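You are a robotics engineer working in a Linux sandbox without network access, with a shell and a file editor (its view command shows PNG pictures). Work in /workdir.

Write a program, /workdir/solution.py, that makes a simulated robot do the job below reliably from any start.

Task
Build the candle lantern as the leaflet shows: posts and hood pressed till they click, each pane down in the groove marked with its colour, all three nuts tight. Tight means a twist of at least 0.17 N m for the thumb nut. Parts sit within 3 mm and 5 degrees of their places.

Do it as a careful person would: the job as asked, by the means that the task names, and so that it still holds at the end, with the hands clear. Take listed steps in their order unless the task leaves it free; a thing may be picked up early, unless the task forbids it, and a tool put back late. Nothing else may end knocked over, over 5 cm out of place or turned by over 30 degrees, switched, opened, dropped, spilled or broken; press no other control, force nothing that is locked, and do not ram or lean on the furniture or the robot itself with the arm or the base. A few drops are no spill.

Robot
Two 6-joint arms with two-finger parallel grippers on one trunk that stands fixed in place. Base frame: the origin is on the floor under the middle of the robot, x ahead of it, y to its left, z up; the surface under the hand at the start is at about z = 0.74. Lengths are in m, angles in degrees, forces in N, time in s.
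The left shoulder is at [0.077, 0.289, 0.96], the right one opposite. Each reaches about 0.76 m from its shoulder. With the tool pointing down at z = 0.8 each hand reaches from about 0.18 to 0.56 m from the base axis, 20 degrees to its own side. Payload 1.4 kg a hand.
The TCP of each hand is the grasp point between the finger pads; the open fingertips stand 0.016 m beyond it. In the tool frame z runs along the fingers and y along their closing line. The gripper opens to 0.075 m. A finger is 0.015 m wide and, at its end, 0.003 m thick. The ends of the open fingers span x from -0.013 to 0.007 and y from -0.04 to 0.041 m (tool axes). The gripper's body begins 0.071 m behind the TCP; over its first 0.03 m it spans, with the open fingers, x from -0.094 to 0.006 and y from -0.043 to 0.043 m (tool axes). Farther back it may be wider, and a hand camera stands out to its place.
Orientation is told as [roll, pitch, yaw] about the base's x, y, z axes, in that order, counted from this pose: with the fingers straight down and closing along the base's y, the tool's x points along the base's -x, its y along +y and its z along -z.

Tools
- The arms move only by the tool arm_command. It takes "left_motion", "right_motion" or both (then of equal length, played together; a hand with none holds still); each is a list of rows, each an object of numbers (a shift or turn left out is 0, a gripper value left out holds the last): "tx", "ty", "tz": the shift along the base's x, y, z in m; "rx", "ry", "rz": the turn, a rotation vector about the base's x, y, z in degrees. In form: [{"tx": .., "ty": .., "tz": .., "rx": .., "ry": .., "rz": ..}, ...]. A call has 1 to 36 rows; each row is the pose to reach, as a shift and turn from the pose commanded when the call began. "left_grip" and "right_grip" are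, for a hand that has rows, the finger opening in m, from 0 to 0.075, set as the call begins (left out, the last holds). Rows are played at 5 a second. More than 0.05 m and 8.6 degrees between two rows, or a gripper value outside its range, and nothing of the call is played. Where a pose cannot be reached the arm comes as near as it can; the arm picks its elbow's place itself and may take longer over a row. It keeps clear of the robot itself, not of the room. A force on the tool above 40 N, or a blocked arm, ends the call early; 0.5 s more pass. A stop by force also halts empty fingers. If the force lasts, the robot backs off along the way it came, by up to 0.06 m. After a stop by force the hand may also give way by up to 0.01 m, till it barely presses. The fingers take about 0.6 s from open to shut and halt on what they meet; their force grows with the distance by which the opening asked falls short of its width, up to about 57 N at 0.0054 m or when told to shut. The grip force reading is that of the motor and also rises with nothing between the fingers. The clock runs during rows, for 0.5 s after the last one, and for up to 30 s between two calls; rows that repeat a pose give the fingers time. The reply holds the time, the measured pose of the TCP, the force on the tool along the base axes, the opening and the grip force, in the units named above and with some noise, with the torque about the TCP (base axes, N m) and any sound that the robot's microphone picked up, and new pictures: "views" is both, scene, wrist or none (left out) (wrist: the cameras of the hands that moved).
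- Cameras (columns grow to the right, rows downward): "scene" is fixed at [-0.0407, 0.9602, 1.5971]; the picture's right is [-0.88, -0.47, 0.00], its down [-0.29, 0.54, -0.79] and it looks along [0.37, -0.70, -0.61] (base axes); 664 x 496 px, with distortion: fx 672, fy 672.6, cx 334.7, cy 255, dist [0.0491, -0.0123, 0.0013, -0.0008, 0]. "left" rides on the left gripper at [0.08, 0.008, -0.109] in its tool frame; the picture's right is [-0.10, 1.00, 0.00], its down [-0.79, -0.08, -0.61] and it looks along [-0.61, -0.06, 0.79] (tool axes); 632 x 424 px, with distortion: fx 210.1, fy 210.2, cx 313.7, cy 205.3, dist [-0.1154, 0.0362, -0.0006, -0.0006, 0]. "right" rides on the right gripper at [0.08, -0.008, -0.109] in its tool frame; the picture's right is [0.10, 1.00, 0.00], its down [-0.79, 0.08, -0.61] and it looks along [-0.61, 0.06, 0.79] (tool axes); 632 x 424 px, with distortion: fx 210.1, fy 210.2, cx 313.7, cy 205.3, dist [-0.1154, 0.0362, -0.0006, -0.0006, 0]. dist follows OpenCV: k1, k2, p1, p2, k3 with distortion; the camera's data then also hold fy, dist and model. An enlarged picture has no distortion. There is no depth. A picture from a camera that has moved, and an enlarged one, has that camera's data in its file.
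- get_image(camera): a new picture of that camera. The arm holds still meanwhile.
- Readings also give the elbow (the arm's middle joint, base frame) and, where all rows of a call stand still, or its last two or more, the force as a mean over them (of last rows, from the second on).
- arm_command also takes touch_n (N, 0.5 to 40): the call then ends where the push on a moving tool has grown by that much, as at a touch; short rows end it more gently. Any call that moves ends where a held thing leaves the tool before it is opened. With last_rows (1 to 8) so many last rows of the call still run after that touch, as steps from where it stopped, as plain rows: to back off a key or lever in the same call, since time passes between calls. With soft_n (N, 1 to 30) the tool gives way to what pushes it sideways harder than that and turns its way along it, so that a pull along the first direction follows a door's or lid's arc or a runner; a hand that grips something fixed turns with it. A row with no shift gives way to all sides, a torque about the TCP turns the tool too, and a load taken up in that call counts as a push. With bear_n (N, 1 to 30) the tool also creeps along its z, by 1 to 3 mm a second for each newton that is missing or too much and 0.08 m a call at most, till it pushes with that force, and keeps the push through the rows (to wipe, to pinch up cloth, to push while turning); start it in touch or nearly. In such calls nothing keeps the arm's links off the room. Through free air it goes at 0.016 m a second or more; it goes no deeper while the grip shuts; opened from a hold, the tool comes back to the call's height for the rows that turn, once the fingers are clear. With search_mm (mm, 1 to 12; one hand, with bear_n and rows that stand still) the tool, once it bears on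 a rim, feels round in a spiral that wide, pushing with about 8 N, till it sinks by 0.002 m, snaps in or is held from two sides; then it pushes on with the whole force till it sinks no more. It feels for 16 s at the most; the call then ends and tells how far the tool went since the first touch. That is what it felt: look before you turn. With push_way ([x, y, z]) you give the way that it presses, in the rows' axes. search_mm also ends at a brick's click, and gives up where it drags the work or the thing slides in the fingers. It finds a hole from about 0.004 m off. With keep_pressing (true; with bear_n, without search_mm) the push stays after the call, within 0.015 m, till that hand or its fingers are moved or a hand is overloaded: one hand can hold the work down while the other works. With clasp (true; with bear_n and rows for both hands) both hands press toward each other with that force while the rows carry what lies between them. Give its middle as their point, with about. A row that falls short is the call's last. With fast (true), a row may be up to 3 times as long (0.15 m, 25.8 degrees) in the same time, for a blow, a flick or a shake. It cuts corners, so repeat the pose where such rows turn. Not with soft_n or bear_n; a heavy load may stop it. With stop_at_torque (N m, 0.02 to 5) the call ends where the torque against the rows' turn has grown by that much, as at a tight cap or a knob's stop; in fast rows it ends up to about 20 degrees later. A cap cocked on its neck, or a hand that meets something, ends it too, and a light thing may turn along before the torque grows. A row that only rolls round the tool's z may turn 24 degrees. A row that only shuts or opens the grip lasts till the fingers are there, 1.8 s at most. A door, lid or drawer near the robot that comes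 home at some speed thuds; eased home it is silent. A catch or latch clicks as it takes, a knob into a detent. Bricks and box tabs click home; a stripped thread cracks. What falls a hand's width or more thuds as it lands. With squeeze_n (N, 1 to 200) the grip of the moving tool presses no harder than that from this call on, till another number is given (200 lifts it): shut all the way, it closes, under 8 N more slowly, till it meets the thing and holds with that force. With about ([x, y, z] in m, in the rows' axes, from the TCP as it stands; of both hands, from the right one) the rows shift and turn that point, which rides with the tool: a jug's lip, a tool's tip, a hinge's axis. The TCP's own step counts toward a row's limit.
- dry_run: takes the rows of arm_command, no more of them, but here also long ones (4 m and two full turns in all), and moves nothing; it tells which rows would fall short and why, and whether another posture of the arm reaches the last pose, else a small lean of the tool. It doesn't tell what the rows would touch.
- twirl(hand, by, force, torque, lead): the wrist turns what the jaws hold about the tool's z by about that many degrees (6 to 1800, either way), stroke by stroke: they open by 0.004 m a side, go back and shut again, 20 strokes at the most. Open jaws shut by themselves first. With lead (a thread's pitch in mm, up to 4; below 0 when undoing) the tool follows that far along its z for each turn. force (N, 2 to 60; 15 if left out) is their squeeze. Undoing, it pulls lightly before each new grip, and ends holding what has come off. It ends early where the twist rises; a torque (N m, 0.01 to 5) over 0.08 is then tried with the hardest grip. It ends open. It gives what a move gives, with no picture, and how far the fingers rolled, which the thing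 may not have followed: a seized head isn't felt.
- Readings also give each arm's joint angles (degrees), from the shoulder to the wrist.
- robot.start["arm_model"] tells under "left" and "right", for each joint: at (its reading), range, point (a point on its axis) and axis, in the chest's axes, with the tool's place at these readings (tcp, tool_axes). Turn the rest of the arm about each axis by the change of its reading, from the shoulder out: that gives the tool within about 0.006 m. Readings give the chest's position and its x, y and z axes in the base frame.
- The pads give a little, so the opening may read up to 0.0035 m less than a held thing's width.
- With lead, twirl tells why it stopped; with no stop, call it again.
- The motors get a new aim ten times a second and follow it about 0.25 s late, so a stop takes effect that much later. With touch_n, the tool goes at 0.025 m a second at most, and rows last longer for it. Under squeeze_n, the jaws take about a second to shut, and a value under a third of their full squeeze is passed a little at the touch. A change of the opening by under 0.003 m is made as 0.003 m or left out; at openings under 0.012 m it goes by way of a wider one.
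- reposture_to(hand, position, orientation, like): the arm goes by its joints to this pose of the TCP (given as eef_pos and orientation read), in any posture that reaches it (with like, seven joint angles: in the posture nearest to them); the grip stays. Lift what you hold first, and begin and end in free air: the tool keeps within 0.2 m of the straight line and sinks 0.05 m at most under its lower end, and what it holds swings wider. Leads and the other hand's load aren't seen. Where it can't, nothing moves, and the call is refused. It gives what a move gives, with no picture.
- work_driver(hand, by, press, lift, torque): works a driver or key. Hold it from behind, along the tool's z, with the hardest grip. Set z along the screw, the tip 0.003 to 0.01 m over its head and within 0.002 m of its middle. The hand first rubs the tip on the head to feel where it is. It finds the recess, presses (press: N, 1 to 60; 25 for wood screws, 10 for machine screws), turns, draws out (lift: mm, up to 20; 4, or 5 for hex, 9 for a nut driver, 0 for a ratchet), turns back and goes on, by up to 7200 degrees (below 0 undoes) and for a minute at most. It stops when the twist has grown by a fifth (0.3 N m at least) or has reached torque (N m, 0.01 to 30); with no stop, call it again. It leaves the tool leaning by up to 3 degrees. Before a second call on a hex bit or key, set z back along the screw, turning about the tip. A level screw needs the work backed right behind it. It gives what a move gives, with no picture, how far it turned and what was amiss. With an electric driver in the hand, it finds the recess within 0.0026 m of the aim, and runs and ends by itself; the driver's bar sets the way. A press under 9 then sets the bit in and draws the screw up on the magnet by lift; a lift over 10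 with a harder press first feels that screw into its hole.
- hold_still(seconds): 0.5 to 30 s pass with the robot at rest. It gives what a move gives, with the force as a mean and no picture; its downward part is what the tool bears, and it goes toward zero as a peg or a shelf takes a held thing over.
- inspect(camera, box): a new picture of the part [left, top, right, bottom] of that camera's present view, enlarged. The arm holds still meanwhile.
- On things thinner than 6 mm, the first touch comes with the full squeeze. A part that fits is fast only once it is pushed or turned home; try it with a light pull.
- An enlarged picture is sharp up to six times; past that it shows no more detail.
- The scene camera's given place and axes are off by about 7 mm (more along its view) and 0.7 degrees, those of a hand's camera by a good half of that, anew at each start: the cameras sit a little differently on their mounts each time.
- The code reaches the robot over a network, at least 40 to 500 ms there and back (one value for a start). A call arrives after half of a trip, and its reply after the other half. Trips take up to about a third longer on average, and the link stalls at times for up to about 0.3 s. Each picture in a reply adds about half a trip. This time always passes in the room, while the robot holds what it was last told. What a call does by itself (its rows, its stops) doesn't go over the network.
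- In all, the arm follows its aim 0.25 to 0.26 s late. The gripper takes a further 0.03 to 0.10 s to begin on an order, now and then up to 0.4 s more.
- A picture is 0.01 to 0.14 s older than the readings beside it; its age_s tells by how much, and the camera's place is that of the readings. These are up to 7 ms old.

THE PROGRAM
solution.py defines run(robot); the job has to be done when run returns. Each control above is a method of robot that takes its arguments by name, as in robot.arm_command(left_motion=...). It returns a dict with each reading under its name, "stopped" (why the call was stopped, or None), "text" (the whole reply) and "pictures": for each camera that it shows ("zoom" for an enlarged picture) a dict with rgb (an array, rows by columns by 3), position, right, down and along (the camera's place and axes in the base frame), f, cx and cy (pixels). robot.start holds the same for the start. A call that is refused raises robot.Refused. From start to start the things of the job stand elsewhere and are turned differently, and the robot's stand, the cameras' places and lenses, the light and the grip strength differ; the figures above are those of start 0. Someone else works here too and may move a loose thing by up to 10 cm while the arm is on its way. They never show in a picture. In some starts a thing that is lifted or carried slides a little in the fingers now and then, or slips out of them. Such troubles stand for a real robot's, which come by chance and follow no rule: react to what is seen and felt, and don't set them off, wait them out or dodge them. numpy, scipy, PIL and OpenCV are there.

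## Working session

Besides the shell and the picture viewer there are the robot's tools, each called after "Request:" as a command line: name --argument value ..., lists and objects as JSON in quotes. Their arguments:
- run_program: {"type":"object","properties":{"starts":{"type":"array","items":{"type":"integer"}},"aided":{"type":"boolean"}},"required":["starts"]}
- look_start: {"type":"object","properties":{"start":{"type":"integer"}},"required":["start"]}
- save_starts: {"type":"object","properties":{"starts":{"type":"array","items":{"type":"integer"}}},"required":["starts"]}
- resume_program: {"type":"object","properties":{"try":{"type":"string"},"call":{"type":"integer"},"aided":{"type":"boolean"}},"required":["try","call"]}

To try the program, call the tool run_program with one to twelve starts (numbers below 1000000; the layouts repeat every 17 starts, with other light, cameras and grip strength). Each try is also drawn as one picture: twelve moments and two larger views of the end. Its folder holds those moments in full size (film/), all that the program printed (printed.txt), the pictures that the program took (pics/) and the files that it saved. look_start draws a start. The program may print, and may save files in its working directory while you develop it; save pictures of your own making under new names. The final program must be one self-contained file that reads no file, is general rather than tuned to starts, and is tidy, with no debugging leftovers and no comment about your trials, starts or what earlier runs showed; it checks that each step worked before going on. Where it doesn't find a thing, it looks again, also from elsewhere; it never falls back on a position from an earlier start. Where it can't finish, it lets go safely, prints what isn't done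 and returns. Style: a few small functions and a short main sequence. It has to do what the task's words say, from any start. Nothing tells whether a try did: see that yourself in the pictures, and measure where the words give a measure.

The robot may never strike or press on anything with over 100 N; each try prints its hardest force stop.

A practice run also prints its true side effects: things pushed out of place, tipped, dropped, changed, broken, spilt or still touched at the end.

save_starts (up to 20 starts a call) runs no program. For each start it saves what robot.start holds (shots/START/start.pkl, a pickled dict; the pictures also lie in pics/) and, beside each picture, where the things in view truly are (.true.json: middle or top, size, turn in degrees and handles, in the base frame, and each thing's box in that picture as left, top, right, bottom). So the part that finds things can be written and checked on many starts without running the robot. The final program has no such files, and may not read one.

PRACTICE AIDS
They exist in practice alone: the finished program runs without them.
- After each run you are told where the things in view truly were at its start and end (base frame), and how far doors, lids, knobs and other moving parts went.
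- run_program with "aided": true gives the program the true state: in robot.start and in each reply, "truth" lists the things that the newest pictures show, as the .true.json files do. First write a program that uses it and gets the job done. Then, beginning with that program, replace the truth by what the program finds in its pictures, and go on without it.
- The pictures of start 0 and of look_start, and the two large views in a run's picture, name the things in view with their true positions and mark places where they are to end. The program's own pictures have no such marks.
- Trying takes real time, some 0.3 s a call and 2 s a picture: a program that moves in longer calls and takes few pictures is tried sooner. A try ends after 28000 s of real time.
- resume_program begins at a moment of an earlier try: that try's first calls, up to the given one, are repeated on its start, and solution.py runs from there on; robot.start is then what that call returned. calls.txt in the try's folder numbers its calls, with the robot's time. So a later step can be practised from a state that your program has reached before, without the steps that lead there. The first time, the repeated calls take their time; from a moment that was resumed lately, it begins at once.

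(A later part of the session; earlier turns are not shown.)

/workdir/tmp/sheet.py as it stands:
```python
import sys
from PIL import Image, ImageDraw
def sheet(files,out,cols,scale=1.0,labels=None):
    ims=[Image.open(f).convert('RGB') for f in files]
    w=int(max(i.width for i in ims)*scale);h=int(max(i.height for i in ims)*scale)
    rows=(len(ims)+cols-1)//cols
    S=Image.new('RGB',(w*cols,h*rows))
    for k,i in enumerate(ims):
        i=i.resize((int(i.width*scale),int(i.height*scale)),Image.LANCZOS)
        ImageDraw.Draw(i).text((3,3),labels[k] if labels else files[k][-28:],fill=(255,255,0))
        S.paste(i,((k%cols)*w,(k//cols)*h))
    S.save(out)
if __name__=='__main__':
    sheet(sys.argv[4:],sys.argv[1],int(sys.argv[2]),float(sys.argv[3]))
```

Request:
run_program --starts '[3]' --aided true

```text
start 3: the program ran to its end; ended at 5 s after 9 calls; force stops 0; side effects: none; picture: runs/002_start3/film.png
truly, at the start (base frame, m): lantern base middle [0.575, 0.091, 0.815], turned -177.0 degrees; column sleeve middle [0.469, -0.15, 0.804], turned -98.0 degrees; column sleeve middle [0.464, -0.186, 0.804], turned -98.0 degrees; column sleeve middle [0.459, -0.221, 0.804], turned -98.0 degrees; candle cup middle [0.531, -0.392, 0.749], turned -41.0 degrees; lantern candle middle [0.645, 0.518, 0.775], turned 116.0 degrees; slotted frame middle [0.672, 0.326, 0.746], turned -90.0 degrees; orange pane middle [0.464, 0.428, 0.808], turned 3.0 degrees; teal pane middle [0.466, 0.392, 0.808], turned 3.0 degrees; orange pane middle [0.471, 0.284, 0.808], turned 3.0 degrees; teal pane middle [0.467, 0.356, 0.808], turned 3.0 degrees; orange pane middle [0.469, 0.32, 0.808], turned 3.0 degrees; teal pane middle [0.473, 0.248,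 0.808], turned 3.0 degrees; copper roof middle [0.626, -0.154, 0.773], turned -88.0 degrees; corner post middle [0.484, -0.043, 0.804], turned -98.0 degrees; thumb nut middle [0.542, 0.296, 0.747], turned 177.0 degrees
truly, at the end (base frame, m): lantern base middle [0.575, 0.091, 0.815], turned -177.0 degrees; column sleeve middle [0.469, -0.15, 0.804], turned -98.0 degrees; column sleeve middle [0.464, -0.186, 0.804], turned -98.0 degrees; column sleeve middle [0.459, -0.221, 0.804], turned -98.0 degrees; candle cup middle [0.531, -0.392, 0.749], turned -41.0 degrees; lantern candle middle [0.645, 0.518, 0.775], turned 116.0 degrees; slotted frame middle [0.672, 0.326, 0.746], turned -90.0 degrees; orange pane middle [0.464, 0.428, 0.808], turned 3.0 degrees; teal pane middle [0.466, 0.392, 0.808], turned 3.0 degrees; orange pane middle [0.471, 0.284, 0.808], turned 3.0 degrees; teal pane middle [0.467, 0.356, 0.808], turned 3.0 degrees; orange pane middle [0.469, 0.32, 0.808], turned 3.0 degrees; teal pane middle [0.473, 0.248, 0.808], turned 3.0 degrees; copper roof middle [0.626, -0.154, 0.773], turned -88.0 degrees; corner post middle [0.484, -0.043, 0.804], turned -98.0 degrees; thumb nut middle [0.542, 0.296, 0.747], turned 177.0 degrees
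'rgb': (498, 664, 3)} dict_keys(['stopped', 'text', '5.54 times; it has an f, cx and cy of its own', 'truth', 'pictures']) 10.526549577713013
5.54 times; it has an f, cx and cy of its own
[{'name': 'lantern base', 'centre': [0.575, 0.091, 0.815], 'size': [0.184, 0.159, 0.149], 'yaw': -177.0, 'tilt': 0, 'foot_top_z': [0.74, 0.889]}, {'name': 'column sleeve', 'centre': [0.469, -0.15, 0.804], 'size': [0.013, 0.013, 0.096], 'yaw': -98.0, 'tilt': 0, 'foot_top_z': [0.756, 0.852]}, {'name': 'column sleeve', 'centre': [0.464, -0.186, 0.804], 'size': [0.013, 0.013, 0.096], 'yaw': -98.0, 'tilt': 0, 'foot_top_z': [0.756, 0.852]}, {'name': 'column sleeve', 'centre': [0.459, -0.221, 0.804], 'size': [0.013, 0.013, 0.096], 'yaw': -98.0, 'tilt': 0, 'foot_top_z': [0.756, 0.852]}, {'name': 'candle cup', 'centre': [0.531, -0.392, 0.749], 'size': [0.051, 0.051, 0.018], 'yaw': -41.0, 'tilt': 0, 'foot_top_z': [0.74, 0.758]}, {'name': 'lantern candle', 'centre': [0.645, 0.518, 0.775], 'size': [0.04, 0.04, 0.07], 'yaw': 116.0, 'tilt': 0, 'foot_top_z': [0.74, 0.81]}, {'name': 'slotted frame', 'centre': [0.672, 0.326, 0.746], 'size': [0.184, 0.159, 0.012], 'yaw': -90.0, 'tilt': 0, 'foot_top_z': [0.74, 0.752]}, {'name': 'orange pane', 'centre': [0.464, 0.428, 0.808], 'size': [0.052, 0.003, 0.125], 'yaw': 3.0, 'tilt': 1, 'foot_top_z': [0.746, 0.871]}, {'name': 'teal pane', 'centre': [0.466, 0.392, 0.808], 'size': [0.052, 0.003, 0.125], 'yaw': 3.0, 'tilt': 1, 'foot_top_z': [0.746, 0.871]}, {'name': 'orange pane', 'centre': [0.471, 0.284, 0.808], 'size': [0.052, 0.003, 0.125], 'yaw': 3.0, 'tilt': 1, 'foot_top_z': [0.746, 0.871]}, {'name': 'teal pane', 'centre': [0.467, 0.356, 0.808], 'size': [0.052, 0.003, 0.125], 'yaw': 3.0, 'tilt': 1, 'foot_top_z': [0.746, 0.871]}, {'name': 'orange pane', 'centre':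 [0.469, 0.32, 0.808], 'size': [0.052, 0.003, 0.125], 'yaw': 3.0, 'tilt': 1, 'foot_top_z': [0.746, 0.871]}, {'name': 'teal pane', 'centre': [0.473, 0.248, 0.808], 'size': [0.052, 0.003, 0.125], 'yaw': 3.0, 'tilt': 1, 'foot_top_z': [0.746, 0.871]}, {'name': 'copper roof', 'centre': [0.626, -0.154, 0.773], 'size': [0.184, 0.159, 0.066], 'yaw': -88.0, 'tilt': 0, 'foot_top_z': [0.74, 0.806]}, {'name': 'corner post', 'centre': [0.484, -0.043, 0.804], 'size': [0.013, 0.013, 0.115], 'yaw': -98.0, 'tilt': 0, 'foot_top_z': [0.747, 0.862]}, {'name': 'thumb nut', 'centre': [0.542, 0.296, 0.747], 'size': [0.025, 0.025, 0.014], 'yaw': 177.0, 'tilt': 0, 'foot_top_z': [0.74, 0.754]}]
['Refused', 'start']
```

```bash
cd /workdir; ls -R runs | head -60; cat runs/002_start3/printed.txt | cut -c1-400 | head -12; cat runs/002_start3/calls.txt; python3 tmp/sheet.py tmp/a.png 2 1.4 $(ls runs/002_start3/pics/*zoom*.png | sed -n 2,5p); python3 tmp/sheet.py tmp/b.png 2 1.4 $(ls runs/002_start3/pics/*zoom*.png | sed -n 6,9p)
```

```text
runs:
002_start3

runs/002_start3:
calls.txt
film
film.png
pics
printed.txt
solution.py

runs/002_start3/film:
00_0s.png
01_0s.png
02_0s.png
03_0s.png
04_0s.png
05_0s.png
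06_5s.png
07_5s.png
08_5s.png
09_5s.png
10_5s.png
11_5s.png

runs/002_start3/pics:
000_left.json
000_left.png
000_right.json
000_right.png
000_scene.json
000_scene.png
001_zoom.json
001_zoom.png
002_zoom.json
002_zoom.png
003_zoom.json
003_zoom.png
004_zoom.json
004_zoom.png
005_zoom.json
005_zoom.png
006_zoom.json
006_zoom.png
007_zoom.json
007_zoom.png
008_zoom.json
008_zoom.png
009_zoom.json
009_zoom.png
[60, 30, 340, 270] {'position': array([0.1928, 0.2991, 1.8111]), 'right': array([-0.5073, -0.8618,  0.    ]), 'down': array([-0.786 ,  0.4626, -0.4102]), 'along': array([ 0.3535, -0.2081, -0.912 ]), 'f': 1234.8, 'cx': 609.8, 'cy': 466.6, 'age_s': 0.044, 'rgb': (498, 664, 3)} dict_keys(['stopped', 'text', '2.09 times; it has an f, cx and cy of its own', 'truth', 'pictures']) 1.2851853370666504
[65, 110, 205, 215] {'position': array([0.1928, 0.2991, 1.8111]), 'right': array([-0.5073, -0.8618,  0.    ]), 'down': array([-0.786 ,  0.4626, -0.4102]), 'along': array([ 0.3535, -0.2081, -0.912 ]), 'f': 2819.1, 'cx': 1274.9, 'cy': 687.0, 'age_s': 0.08, 'rgb': (498, 664, 3)} dict_keys(['stopped', 'text', '4.76 times; it has an f, cx and cy of its own', 'truth', 'pictures']) 2.441159248352051
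[180, 60, 320, 165] {'position': array([0.1928, 0.2991, 1.8111]), 'right': array([-0.5073, -0.8618,  0.    ]), 'down': array([-0.786 ,  0.4626, -0.4102]), 'along': array([ 0.3535, -0.2081, -0.912 ]), 'f': 2818.0, 'cx': 733.4, 'cy': 924.4, 'age_s': 0.039, 'rgb': (498, 664, 3)} dict_keys(['stopped', 'text', '4.76 times; it has an f, cx and cy of its own', 'truth', 'pictures']) 3.466740846633911
[95, 170, 235, 275] {'position': array([0.1928, 0.2991, 1.8111]), 'right': array([-0.5073, -0.8618,  0.    ]), 'down': array([-0.786 ,  0.4626, -0.4102]), 'along': array([ 0.3535, -0.2081, -0.912 ]), 'f': 2814.7, 'cx': 1133.8, 'cy': 403.2, 'age_s': 0.074, 'rgb': (498, 664, 3)} dict_keys(['stopped', 'text', '4.76 times; it has an f, cx and cy of its own', 'truth', 'pictures']) 4.563469886779785
[205, 120, 345, 225] {'position': array([0.1928, 0.2991, 1.8111]), 'right': array([-0.5073, -0.8618,  0.    ]), 'down': array([-0.786 ,  0.4626, -0.4102]), 'along': array([ 0.3535, -0.2081, -0.912 ]), 'f': 2812.5, 'cx': 614.8, 'cy': 640.1, 'age_s': 0.043, 'rgb': (498, 664, 3)} dict_keys(['stopped', 'text', '4.75 times; it has an f, cx and cy of its own', 'truth', 'pictures']) 5.611225843429565
[270, 200, 400, 320] {'position': array([0.1928, 0.2991, 1.8111]), 'right': array([-0.5073, -0.8618,  0.    ]), 'down': array([-0.786 ,  0.4626, -0.4102]), 'along': array([ 0.3535, -0.2081, -0.912 ]), 'f': 2458.6, 'cx': 330.5, 'cy': 228.2, 'age_s': 0.079, 'rgb': (498, 664, 3)} dict_keys(['stopped', 'text', '4.16 times; it has an f, cx and cy of its own', 'truth', 'pictures']) 6.829513072967529
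[370, 150, 480, 250] {'position': array([0.1928, 0.2991, 1.8111]), 'right': array([-0.5073, -0.8618,  0.    ]), 'down': array([-0.786 ,  0.4626, -0.4102]), 'along': array([ 0.3535, -0.2081, -0.912 ]), 'f': 2950.3, 'cx': -117.5, 'cy': 522.7, 'age_s': 0.038, 'rgb': (498, 664, 3)} dict_keys(['stopped', 'text', '4.99 times; it has an f, cx and cy of its own', 'truth', 'pictures']) 7.910832405090332
[140, 240, 260, 350] {'position': array([0.1928, 0.2991, 1.8111]), 'right': array([-0.5073, -0.8618,  0.    ]), 'down': array([-0.786 ,  0.4626, -0.4102]), 'along': array([ 0.3535, -0.2081, -0.912 ]), 'f': 2687.0, 'cx': 940.6, 'cy': 68.1, 'age_s': 0.084, 'rgb': (498, 664, 3)} dict_keys(['stopped', 'text', '4.54 times; it has an f, cx and cy of its own', 'truth', 'pictures']) 9.233692169189453
[410, 210, 520, 300] {'position': array([0.1928, 0.2991, 1.8111]), 'right': array([-0.5073, -0.8618,  0.    ]), 'down': array([-0.786 ,  0.4626, -0.4102]), 'along': array([ 0.3535, -0.2081, -0.912 ]), 'f': 3279.6, 'cx': -388.2, 'cy': 248.9, 'age_s': 0.093, 'rgb': (498, 664, 3)} dict_keys(['stopped', 'text', '5.54 times; it has an f, cx and cy of its own', 'truth', 'pictures']) 10.526549577713013
5.54 times; it has an f, cx and cy of its own
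[{'name': 'lantern base', 'centre': [0.575, 0.091, 0.815], 'size': [0.184, 0.159, 0.149], 'yaw': -177.0, 'tilt': 0, 'foot_top_z': [0.74, 0.889]}, {'name': 'column sleeve', 'centre': [0.469, -0.15, 0.804], 'size': [0.013, 0.013, 0.096], 'yaw': -98.0, 'tilt': 0, 'foot_top_z': [0.756, 0.852]}, {'name': 'column sleeve', 'centre': [0.464, -0.186, 0.804], 'size': [0.013, 0.013, 0.096], 'yaw': -98.0, 'ti
['Refused', 'start']
1 0.2 s inspect
2 0.7 s inspect
3 1.2 s inspect
4 1.7 s inspect
5 2.2 s inspect
6 2.7 s inspect
7 3.2 s inspect
8 3.7 s inspect
9 4.2 s inspect
```

View /workdir/tmp/a.png

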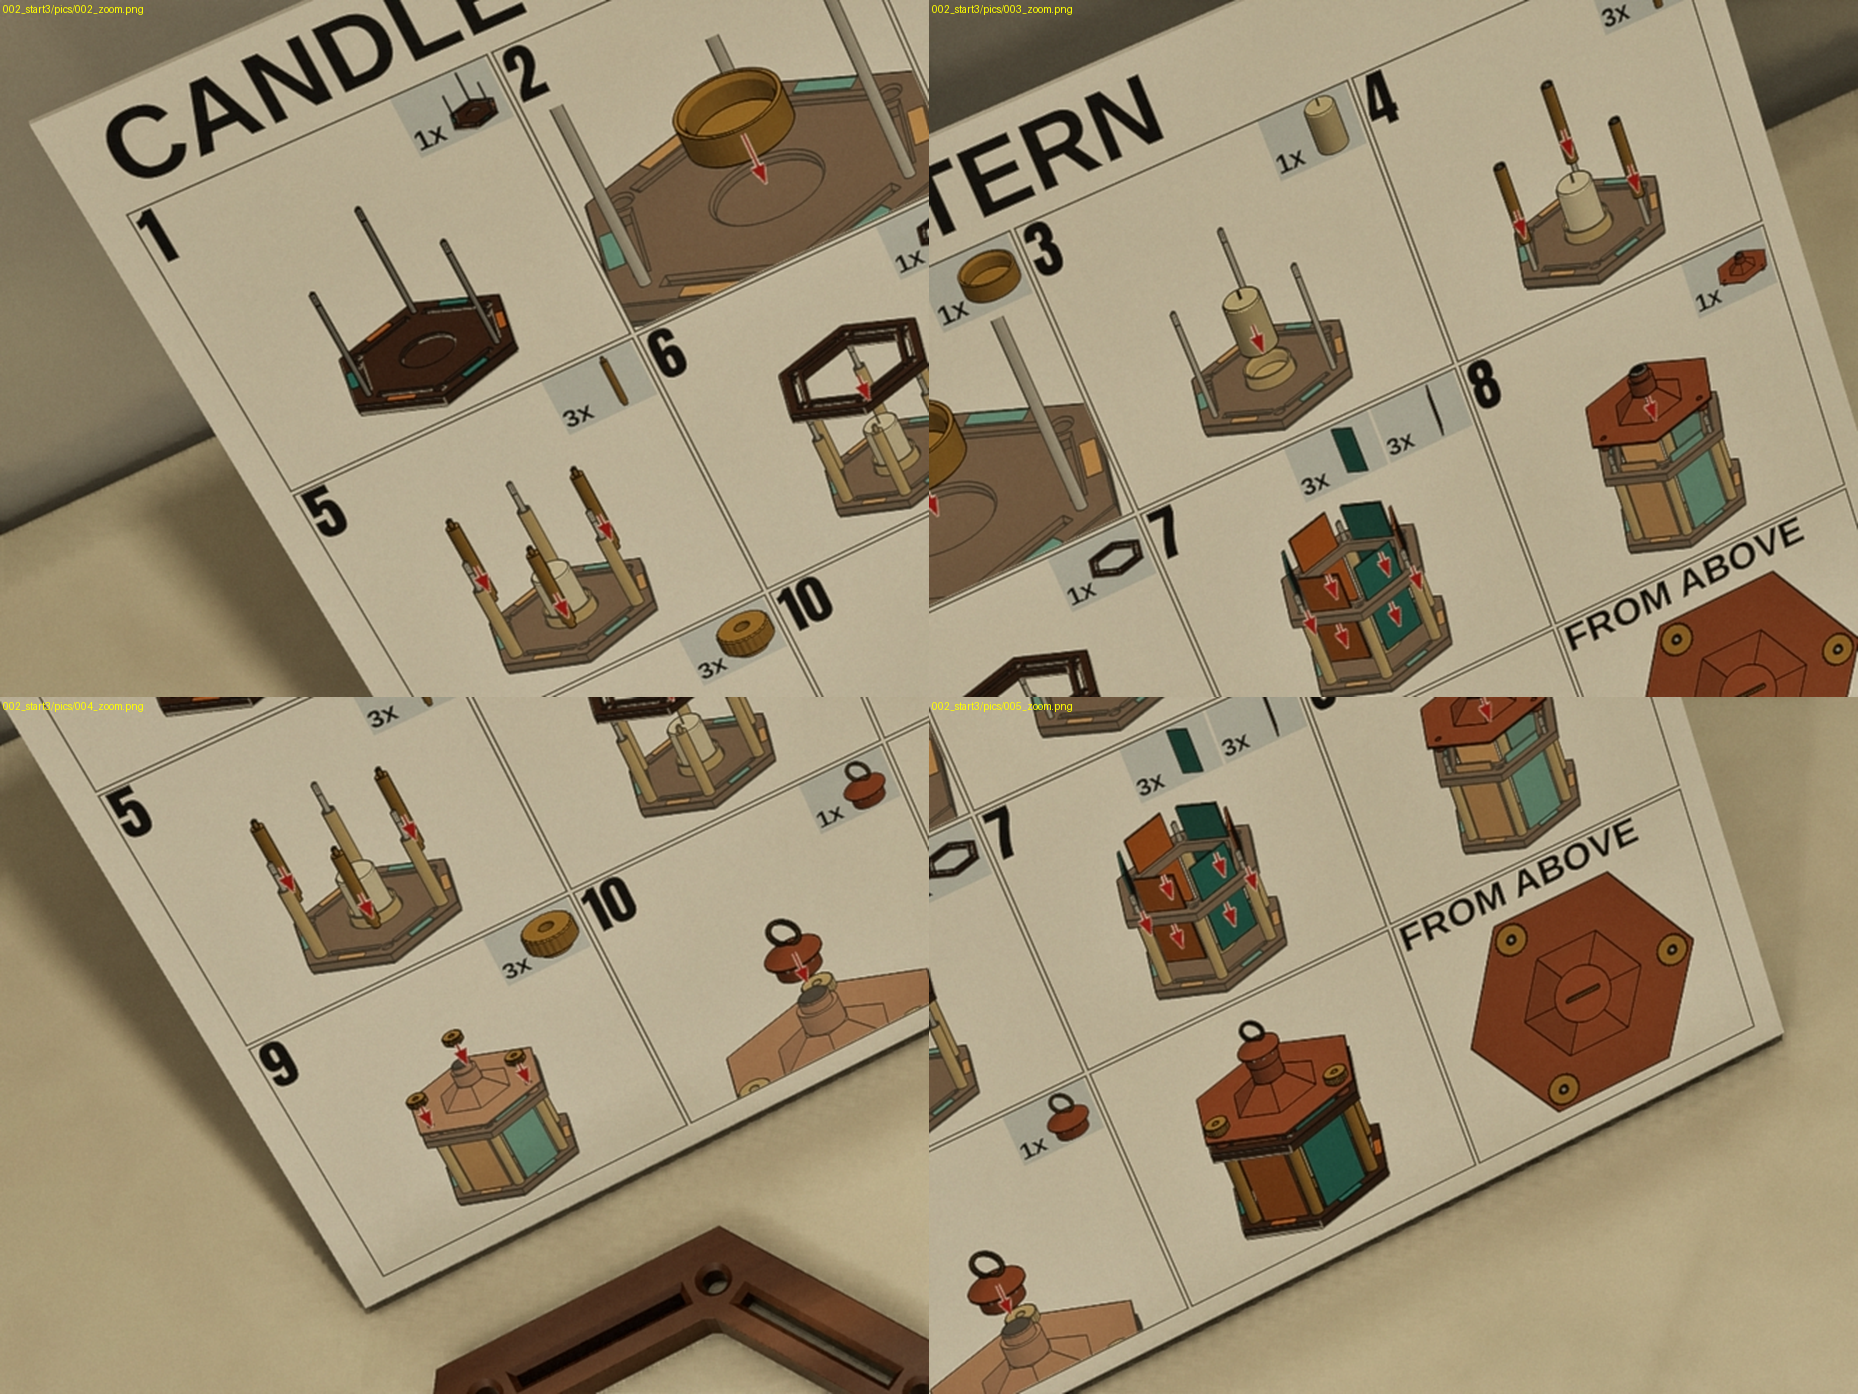

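View /workdir/tmp/b.png

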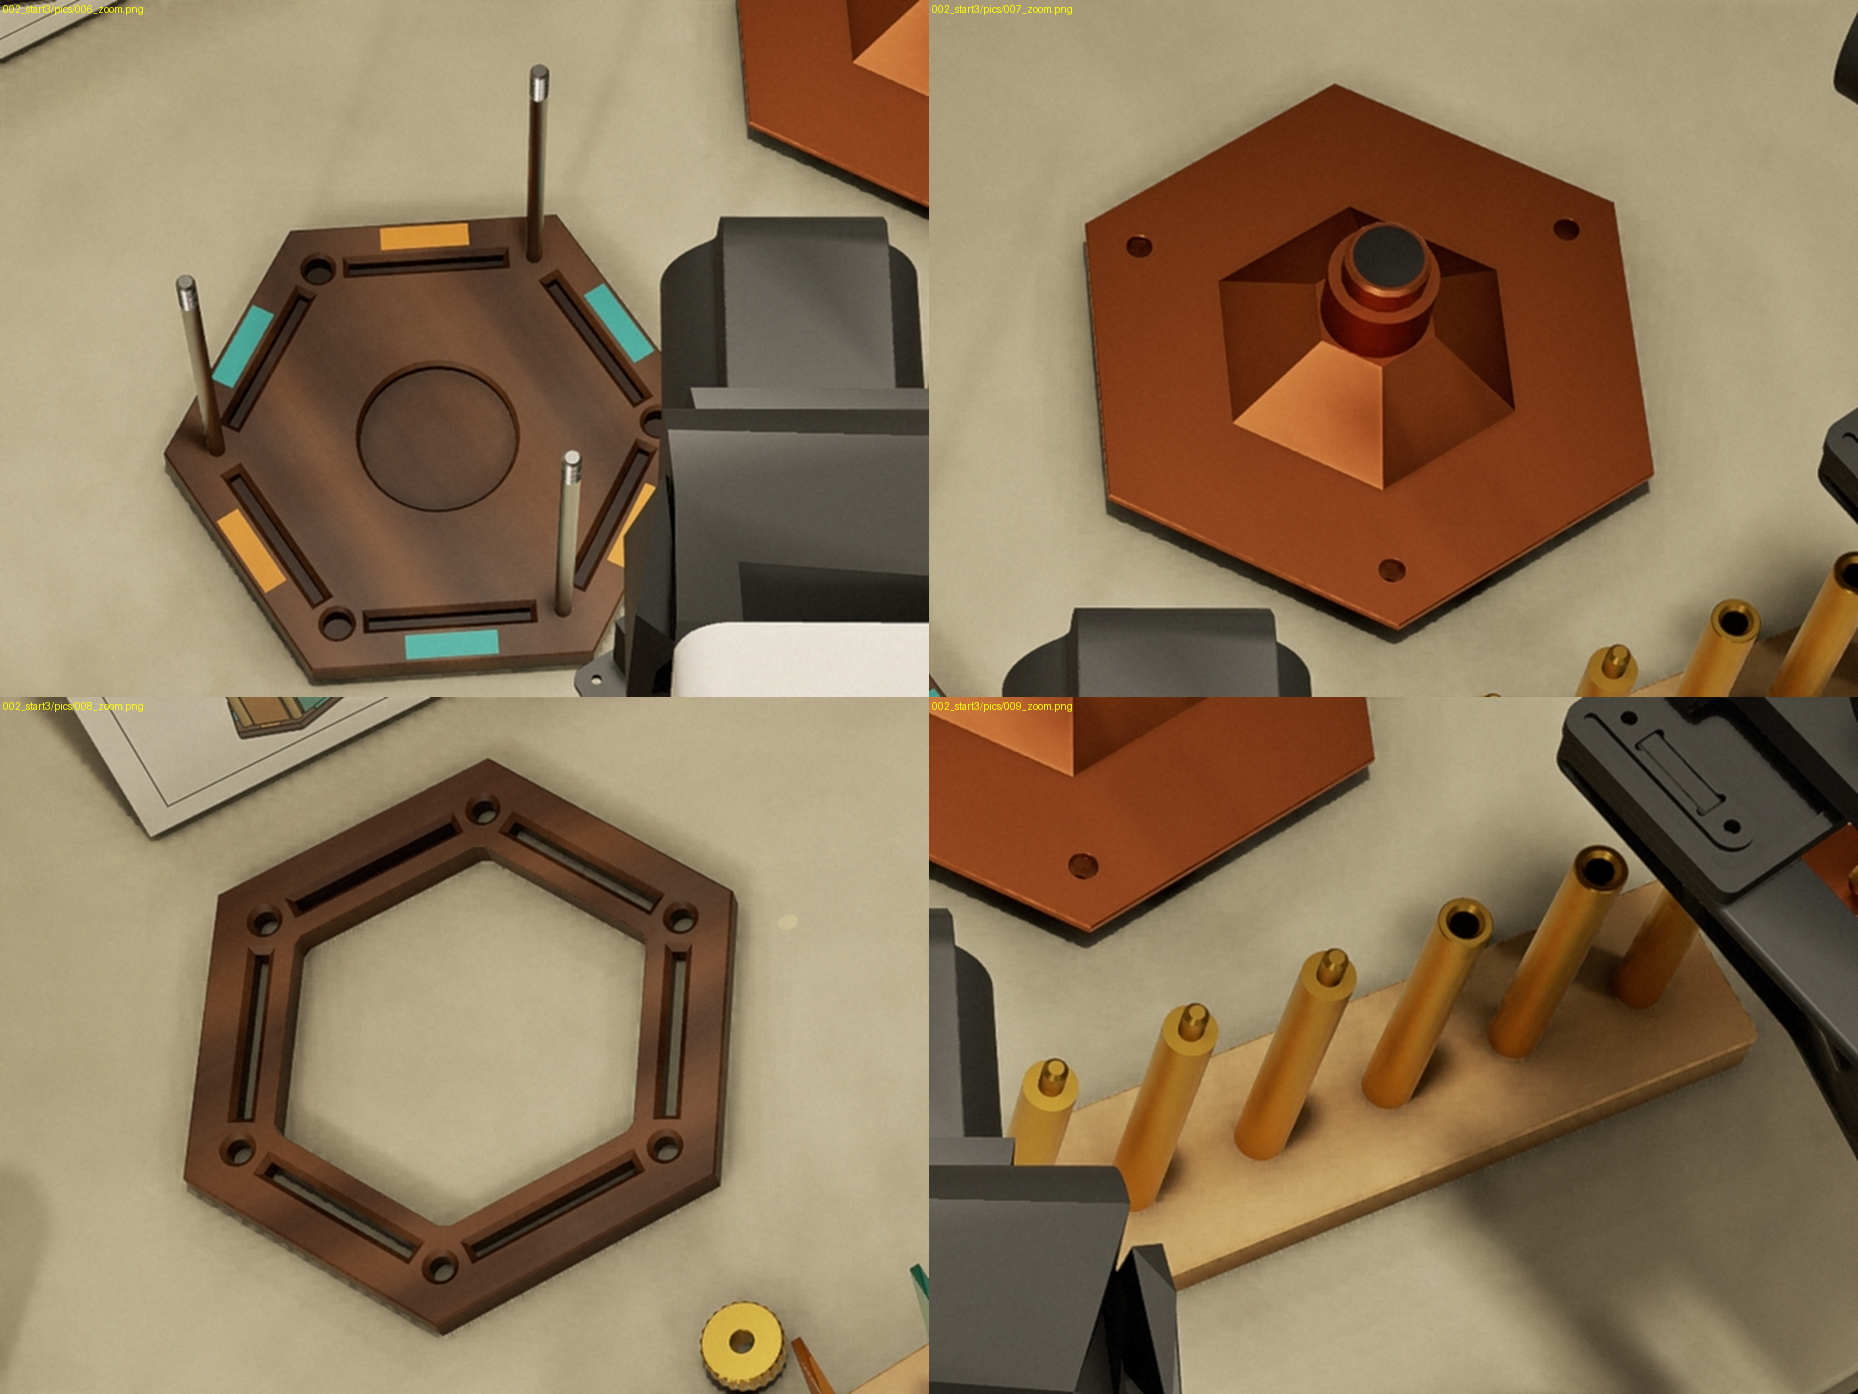

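```bash
cd /workdir; python3 - <<'E'
import json,pickle,numpy as np
for s in range(17):
    T={}
    for c in ('scene','left','right'):
        for t in json.load(open(f'shots/{s}/pics/000_{c}.true.json'))['things']:
            T.setdefault(t['name'],{})[tuple(t['centre'])]=t
    o=f'{s:2d} '
    for n in ('lantern base','slotted frame','copper roof','candle cup','lantern candle','corner post','thumb nut'):
        for c,t in T.get(n,{}).items():
            o+=f"{n.split()[1][:4]}({c[0]:.2f},{c[1]:+.2f},{t['yaw']:+4.0f}) "
    P=[c for n in ('teal pane','orange pane') for c in T[n]]
    m=np.mean(P,0)
    o+=f"panes({m[0]:.2f},{m[1]:.2f},{list(T['teal pane'].values())[0]['yaw']}) {set(T)-{'lantern base','slotted frame','copper roof','candle cup','lantern candle','corner post','thumb nut','teal pane','orange pane','column sleeve'}}"
    print(o)
E
python3 tmp/sheet.py tmp/a.png 2 1.5 shots/0/pics/000_left.png shots/3/pics/000_right.png shots/13/pics/000_left.png shots/9/pics/000_left.png
```

```text
 0 base(0.54,+0.03, +14) fram(0.58,+0.29, -96) roof(0.63,-0.22,-174) cup(0.46,-0.34,  +4) cand(0.41,+0.43, +96) post(0.38,-0.11, -91) nut(0.37,+0.01, -65) panes(0.39,0.27,2.0) set()
 1 base(0.52,+0.05,  -8) fram(0.60,+0.28, -95) roof(0.63,-0.23,+100) cup(0.42,-0.41,-116) cand(0.55,+0.51,+127) post(0.39,-0.12, -99) nut(0.35,-0.04, +97) panes(0.38,0.29,13.0) set()
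 2 base(0.57,+0.07,  -1) fram(0.69,+0.28,-103) roof(0.65,-0.15,  +6) cup(0.72,-0.32, -41) cand(0.39,+0.28, -86) post(0.50,-0.10,-105) nut(0.42,+0.09,-172) panes(0.48,0.31,4.0) set()
 3 base(0.57,+0.09,-177) fram(0.67,+0.33, -90) roof(0.63,-0.15, -88) cup(0.53,-0.39, -41) cand(0.65,+0.52,+116) post(0.48,-0.04, -98) nut(0.54,+0.30,+177) panes(0.47,0.34,3.0) set()
 4 base(0.54,+0.03,  +2) fram(0.61,+0.29, -59) roof(0.66,-0.20, -59) cup(0.67,-0.37, +82) cand(0.78,+0.40,+145) post(0.48,-0.10, -92) nut(0.40,-0.04, -92) panes(0.43,0.28,-7.0) set()
 5 base(0.53,-0.01,  +2) fram(0.65,+0.24, +84) roof(0.61,-0.23, -90) cup(0.77,-0.42,-154) cand(0.69,+0.42, -35) post(0.46,-0.18, -85) nut(0.41,-0.02, -98) panes(0.48,0.24,14.0) set()
 6 base(0.57,+0.09,  +6) fram(0.68,+0.30,-172) roof(0.69,-0.13, -86) cup(0.52,-0.38, +36) cand(0.52,+0.48, -99) post(0.49,-0.09, -88) nut(0.72,+0.15, -72) panes(0.47,0.32,-30.0) set()
 7 base(0.56,-0.01,  +1) fram(0.66,+0.25, +35) roof(0.64,-0.25,-103) cup(0.43,-0.09, -84) cand(0.51,+0.46, -56) post(0.49,-0.17, -94) nut(0.71,+0.10,-100) panes(0.47,0.27,-8.0) set()
 8 base(0.65,+0.06,+155) fram(0.65,+0.31, +72) roof(0.62,-0.22, -11) cup(0.40,-0.39, -94) cand(0.67,+0.55,  +3) post(0.47,-0.07, -90) nut(0.42,+0.09,+177) panes(0.48,0.33,0.0) set()
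 9 base(0.52,+0.08,  -2) fram(0.64,+0.29,-179) roof(0.67,-0.17,-168) cup(0.66,-0.38, -43) cand(0.63,+0.43, -89) post(0.49,-0.09, -92) nut(0.38,-0.05, +41) panes(0.46,0.34,8.0) set()
10 base(0.67,+0.10,-167) fram(0.62,+0.34, +18) roof(0.66,-0.13, -64) cup(0.74,-0.30,-111) cand(0.56,+0.51, +22) post(0.48,-0.03, -94) nut(0.46,+0.08,-179) panes(0.41,0.32,4.0) set()
11 base(0.53,+0.03,-156) fram(0.63,+0.28, +71) roof(0.56,-0.20, -95) cup(0.62,-0.45,+113) cand(0.63,+0.45, -87) post(0.42,-0.14, -88) nut(0.35,+0.08, -55) panes(0.41,0.27,2.0) set()
12 base(0.52,+0.03,  -8) fram(0.62,+0.32,  -4) roof(0.55,-0.20, -72) cup(0.52,-0.46, -34) cand(0.59,+0.45,-120) post(0.40,-0.12, -97) nut(0.60,+0.20,  -7) panes(0.39,0.31,-17.0) set()
13 base(0.61,+0.07,  +1) fram(0.66,+0.30, -64) roof(0.67,-0.15, +92) cup(0.62,-0.30, -19) cand(0.64,+0.51,  -7) post(0.48,-0.06, -91) nut(0.39,-0.08,  -1) panes(0.43,0.29,7.0) set()
14 base(0.56,+0.07,+168) fram(0.66,+0.27,-175) roof(0.68,-0.17, -55) cup(0.68,-0.38,  +5) cand(0.74,+0.47, -32) post(0.46,-0.08, -96) nut(0.37,+0.22, +14) panes(0.49,0.38,-3.0) set()
15 base(0.55,+0.06,  -9) fram(0.66,+0.32, -47) roof(0.66,-0.17,-116) cup(0.64,-0.35,-124) cand(0.65,+0.50, +56) post(0.50,-0.10, -91) nut(0.40,+0.30,+111) panes(0.48,0.32,0.0) set()
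16 base(0.54,+0.06, -91) fram(0.65,+0.29,+175) roof(0.54,-0.16, -95) cup(0.59,-0.35,-168) cand(0.69,+0.44,+136) post(0.40,-0.17, -92) nut(0.66,-0.01, -33) panes(0.35,0.28,-4.0) set()
```

View /workdir/tmp/a.png

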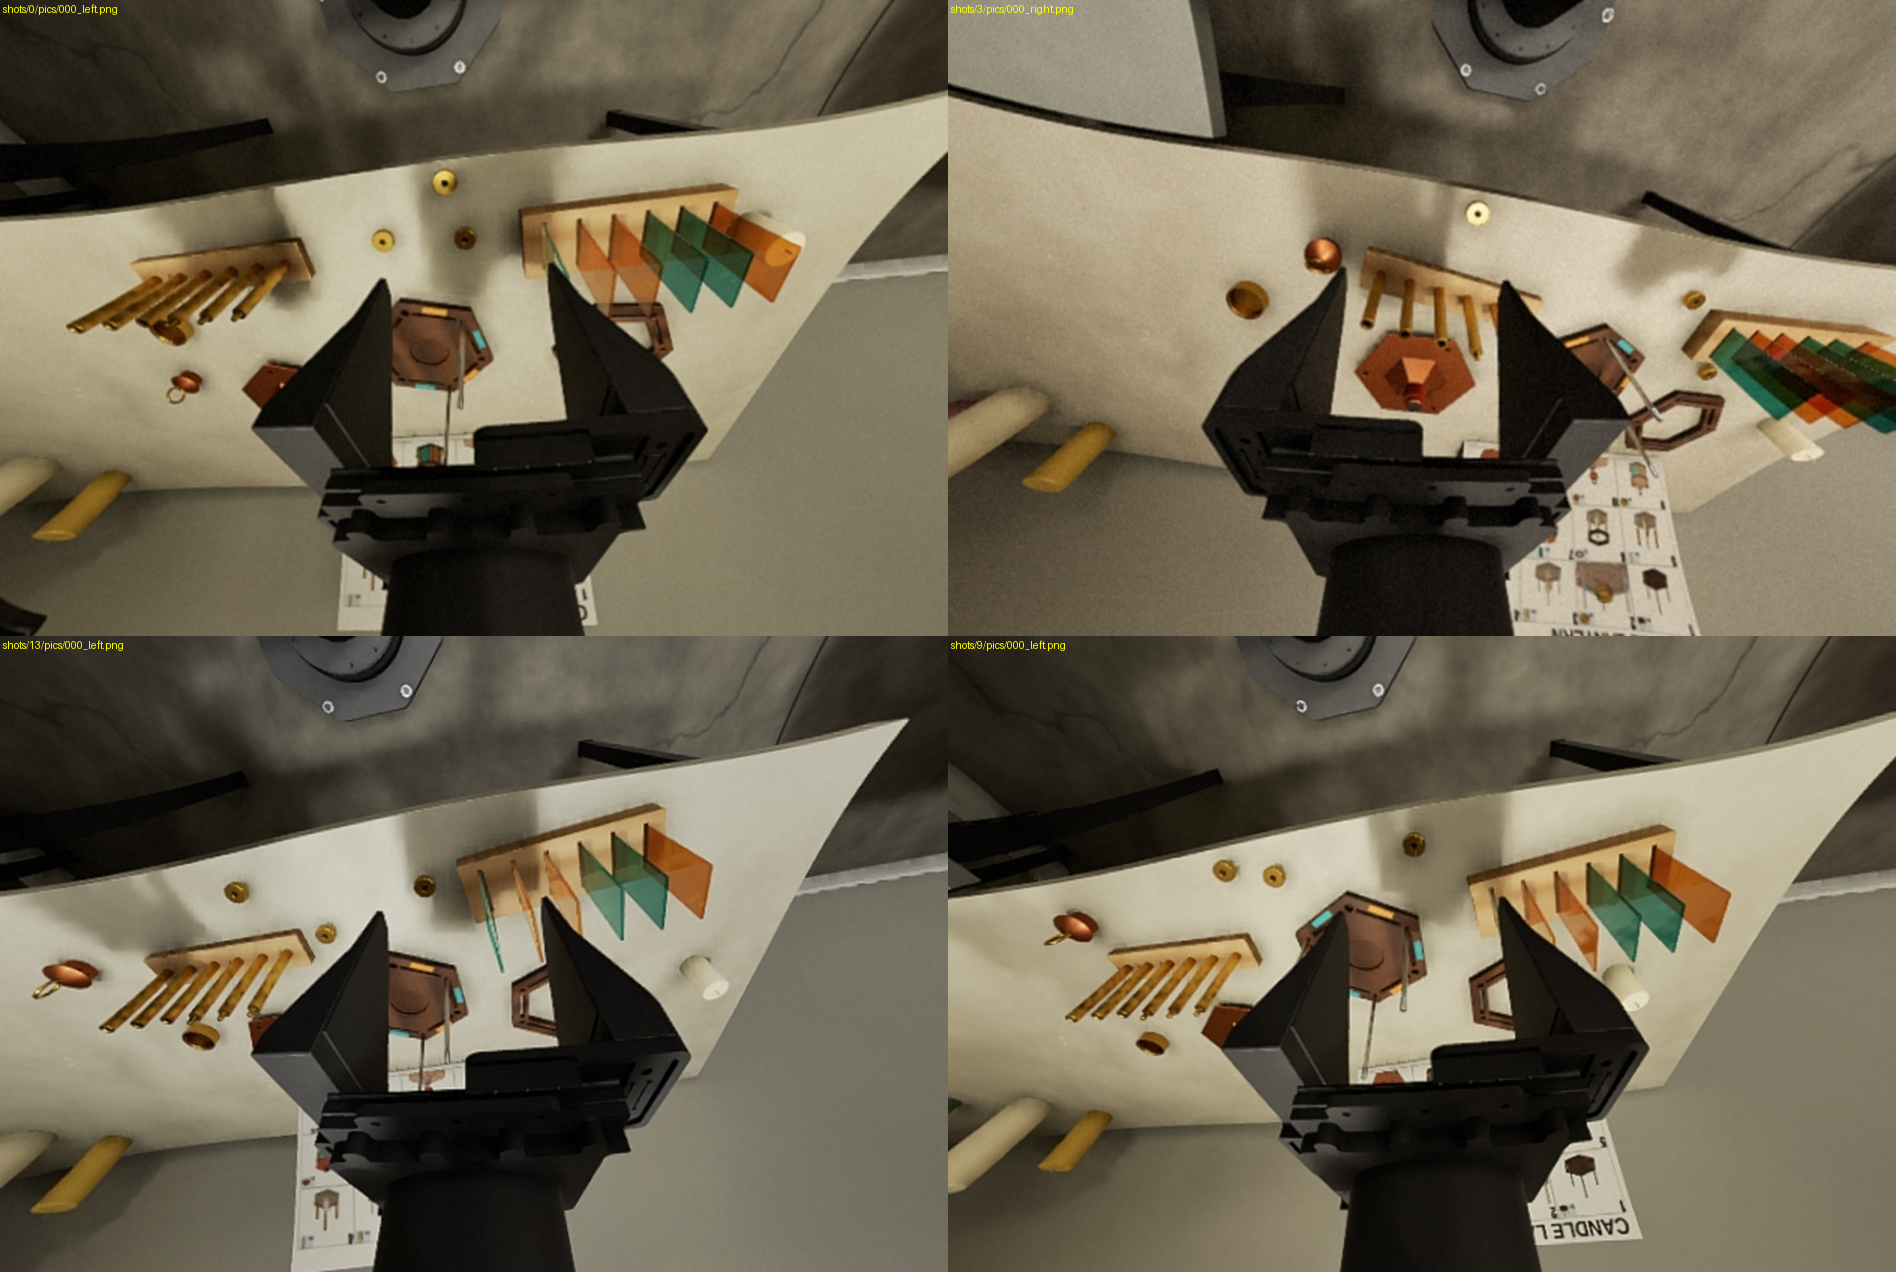

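View /workdir/runs/002_start3/film.png

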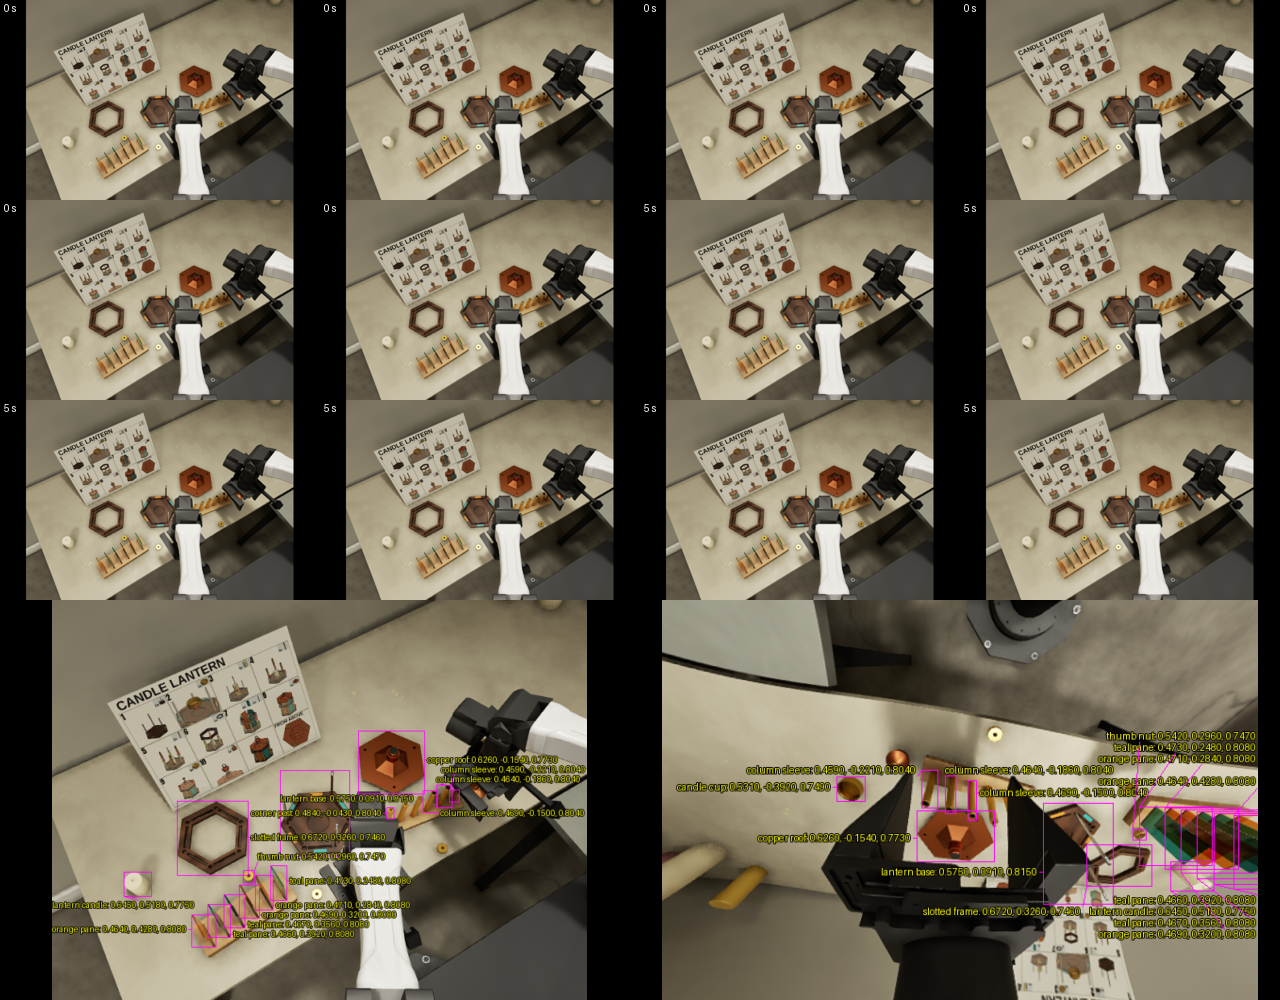

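```bash
cd /workdir; mkdir -p dev; cat > dev/kin0.py <<'E'
import numpy as np, pickle
from scipy.spatial.transform import Rotation as Rot
def poe(m,q):
    T=np.eye(4)
    for j in range(7):
        a=np.array(m['axis'][j],float)
        if not a.any(): continue
        a/=np.linalg.norm(a)
        R=Rot.from_rotvec(a*np.radians(q[j]-m['at'][j])).as_matrix()
        p=np.array(m['point'][j]); X=np.eye(4); X[:3,:3]=R; X[:3,3]=p-R@p
        T=T@X
    M=np.eye(4); M[:3,:3]=np.array(m['tool_axes']).T; M[:3,3]=m['tcp']
    return T@M
if __name__=='__main__':
  for s in (0,1,2,5,9):
    d=pickle.load(open(f'shots/{s}/start.pkl','rb'))
    for h in ('left','right'):
        m=d['arm_model'][h]
        T=poe(m,[0,0,0,90,90,90,0])
        # points at canonical
        pts=[];axs=[]
        X=np.eye(4)
        q=[0,0,0,90,90,90,0]
        for j in range(7):
            a=np.array(m['axis'][j],float)
            if not a.any(): continue
            a/=np.linalg.norm(a); p=np.array(m['point'][j])
            pts.append(X[:3,:3]@p+X[:3,3]); axs.append(X[:3,:3]@a)
            R=Rot.from_rotvec(a*np.radians(q[j]-m['at'][j])).as_matrix(); Y=np.eye(4);Y[:3,:3]=R;Y[:3,3]=p-R@p; X=X@Y
        np.set_printoptions(precision=4,suppress=True,linewidth=200)
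        print(s,h,T[:3,3],T[:3,:3].ravel())
        if s<2: print(np.array(pts).ravel()); print(np.array(axs).ravel())
E
python3 dev/kin0.py
```

```text
0 left [0.281  0.3    0.0837] [-1.      0.      0.      0.      1.     -0.0001  0.     -0.0001 -1.    ]
[ 0.06    0.3    -0.0409  0.08    0.3     0.      0.08    0.2999  0.264   0.325   0.3     0.324   0.3645  0.2999  0.25    0.325   0.3     0.2147]
[ 0.      0.     -1.      0.      1.      0.      0.      1.     -0.      0.      1.     -0.      1.     -0.      0.     -0.      0.0001  1.    ]
0 right [ 0.281  -0.3     0.0837] [-1.     -0.     -0.0001  0.      1.     -0.0001  0.0001 -0.0001 -1.    ]
[ 0.06   -0.3    -0.0409  0.08   -0.2999  0.      0.08   -0.3     0.264   0.325  -0.3     0.324   0.3645 -0.3     0.25    0.325  -0.3     0.2147]
[ 0.      0.      1.      0.      1.      0.      0.      1.      0.      0.      1.     -0.     -1.     -0.      0.0001 -0.0001 -0.0001 -1.    ]
1 left [0.281  0.3    0.0837] [-1.      0.0001  0.0002  0.0001  1.     -0.     -0.0001 -0.     -1.    ]
[ 0.06    0.3    -0.0409  0.08    0.2999  0.      0.08    0.3     0.264   0.325   0.2999  0.324   0.3645  0.3     0.25    0.325   0.3     0.2147]
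[ 0.      0.     -1.      0.      1.      0.      0.      1.      0.      0.      1.      0.      1.     -0.      0.0001 -0.0002  0.      1.    ]
1 right [ 0.281  -0.3     0.0838] [-1.      0.      0.0002  0.      1.0001  0.     -0.0002  0.     -1.    ]
[ 0.06   -0.3    -0.0409  0.08   -0.3     0.      0.08   -0.2999  0.264   0.325  -0.3     0.3241  0.3644 -0.3     0.2501  0.325  -0.3     0.2148]
[ 0.      0.      1.      0.0001  1.      0.      0.0001  1.     -0.      0.0001  1.      0.     -1.      0.0001 -0.0001  0.0002  0.     -1.    ]
2 left [0.281  0.3    0.0837] [-1.     -0.0001  0.     -0.0001  1.      0.      0.      0.     -1.    ]
2 right [ 0.2811 -0.3001  0.0836] [-1.      0.0001  0.      0.0001  1.     -0.0001 -0.     -0.0001 -1.    ]
5 left [0.281  0.3    0.0837] [-1.      0.0001  0.0001  0.0001  1.      0.0001 -0.0001  0.0001 -1.    ]
5 right [ 0.281  -0.3     0.0837] [-1.      0.0001 -0.0002  0.      1.      0.0001  0.0001  0.0001 -1.    ]
9 left [0.281  0.3    0.0837] [-1.      0.      0.0001  0.      1.     -0.     -0.0001 -0.0001 -1.    ]
9 right [ 0.2811 -0.3001  0.0838] [-1.     -0.      0.0002 -0.      1.     -0.0001 -0.0002 -0.0001 -1.    ]
```

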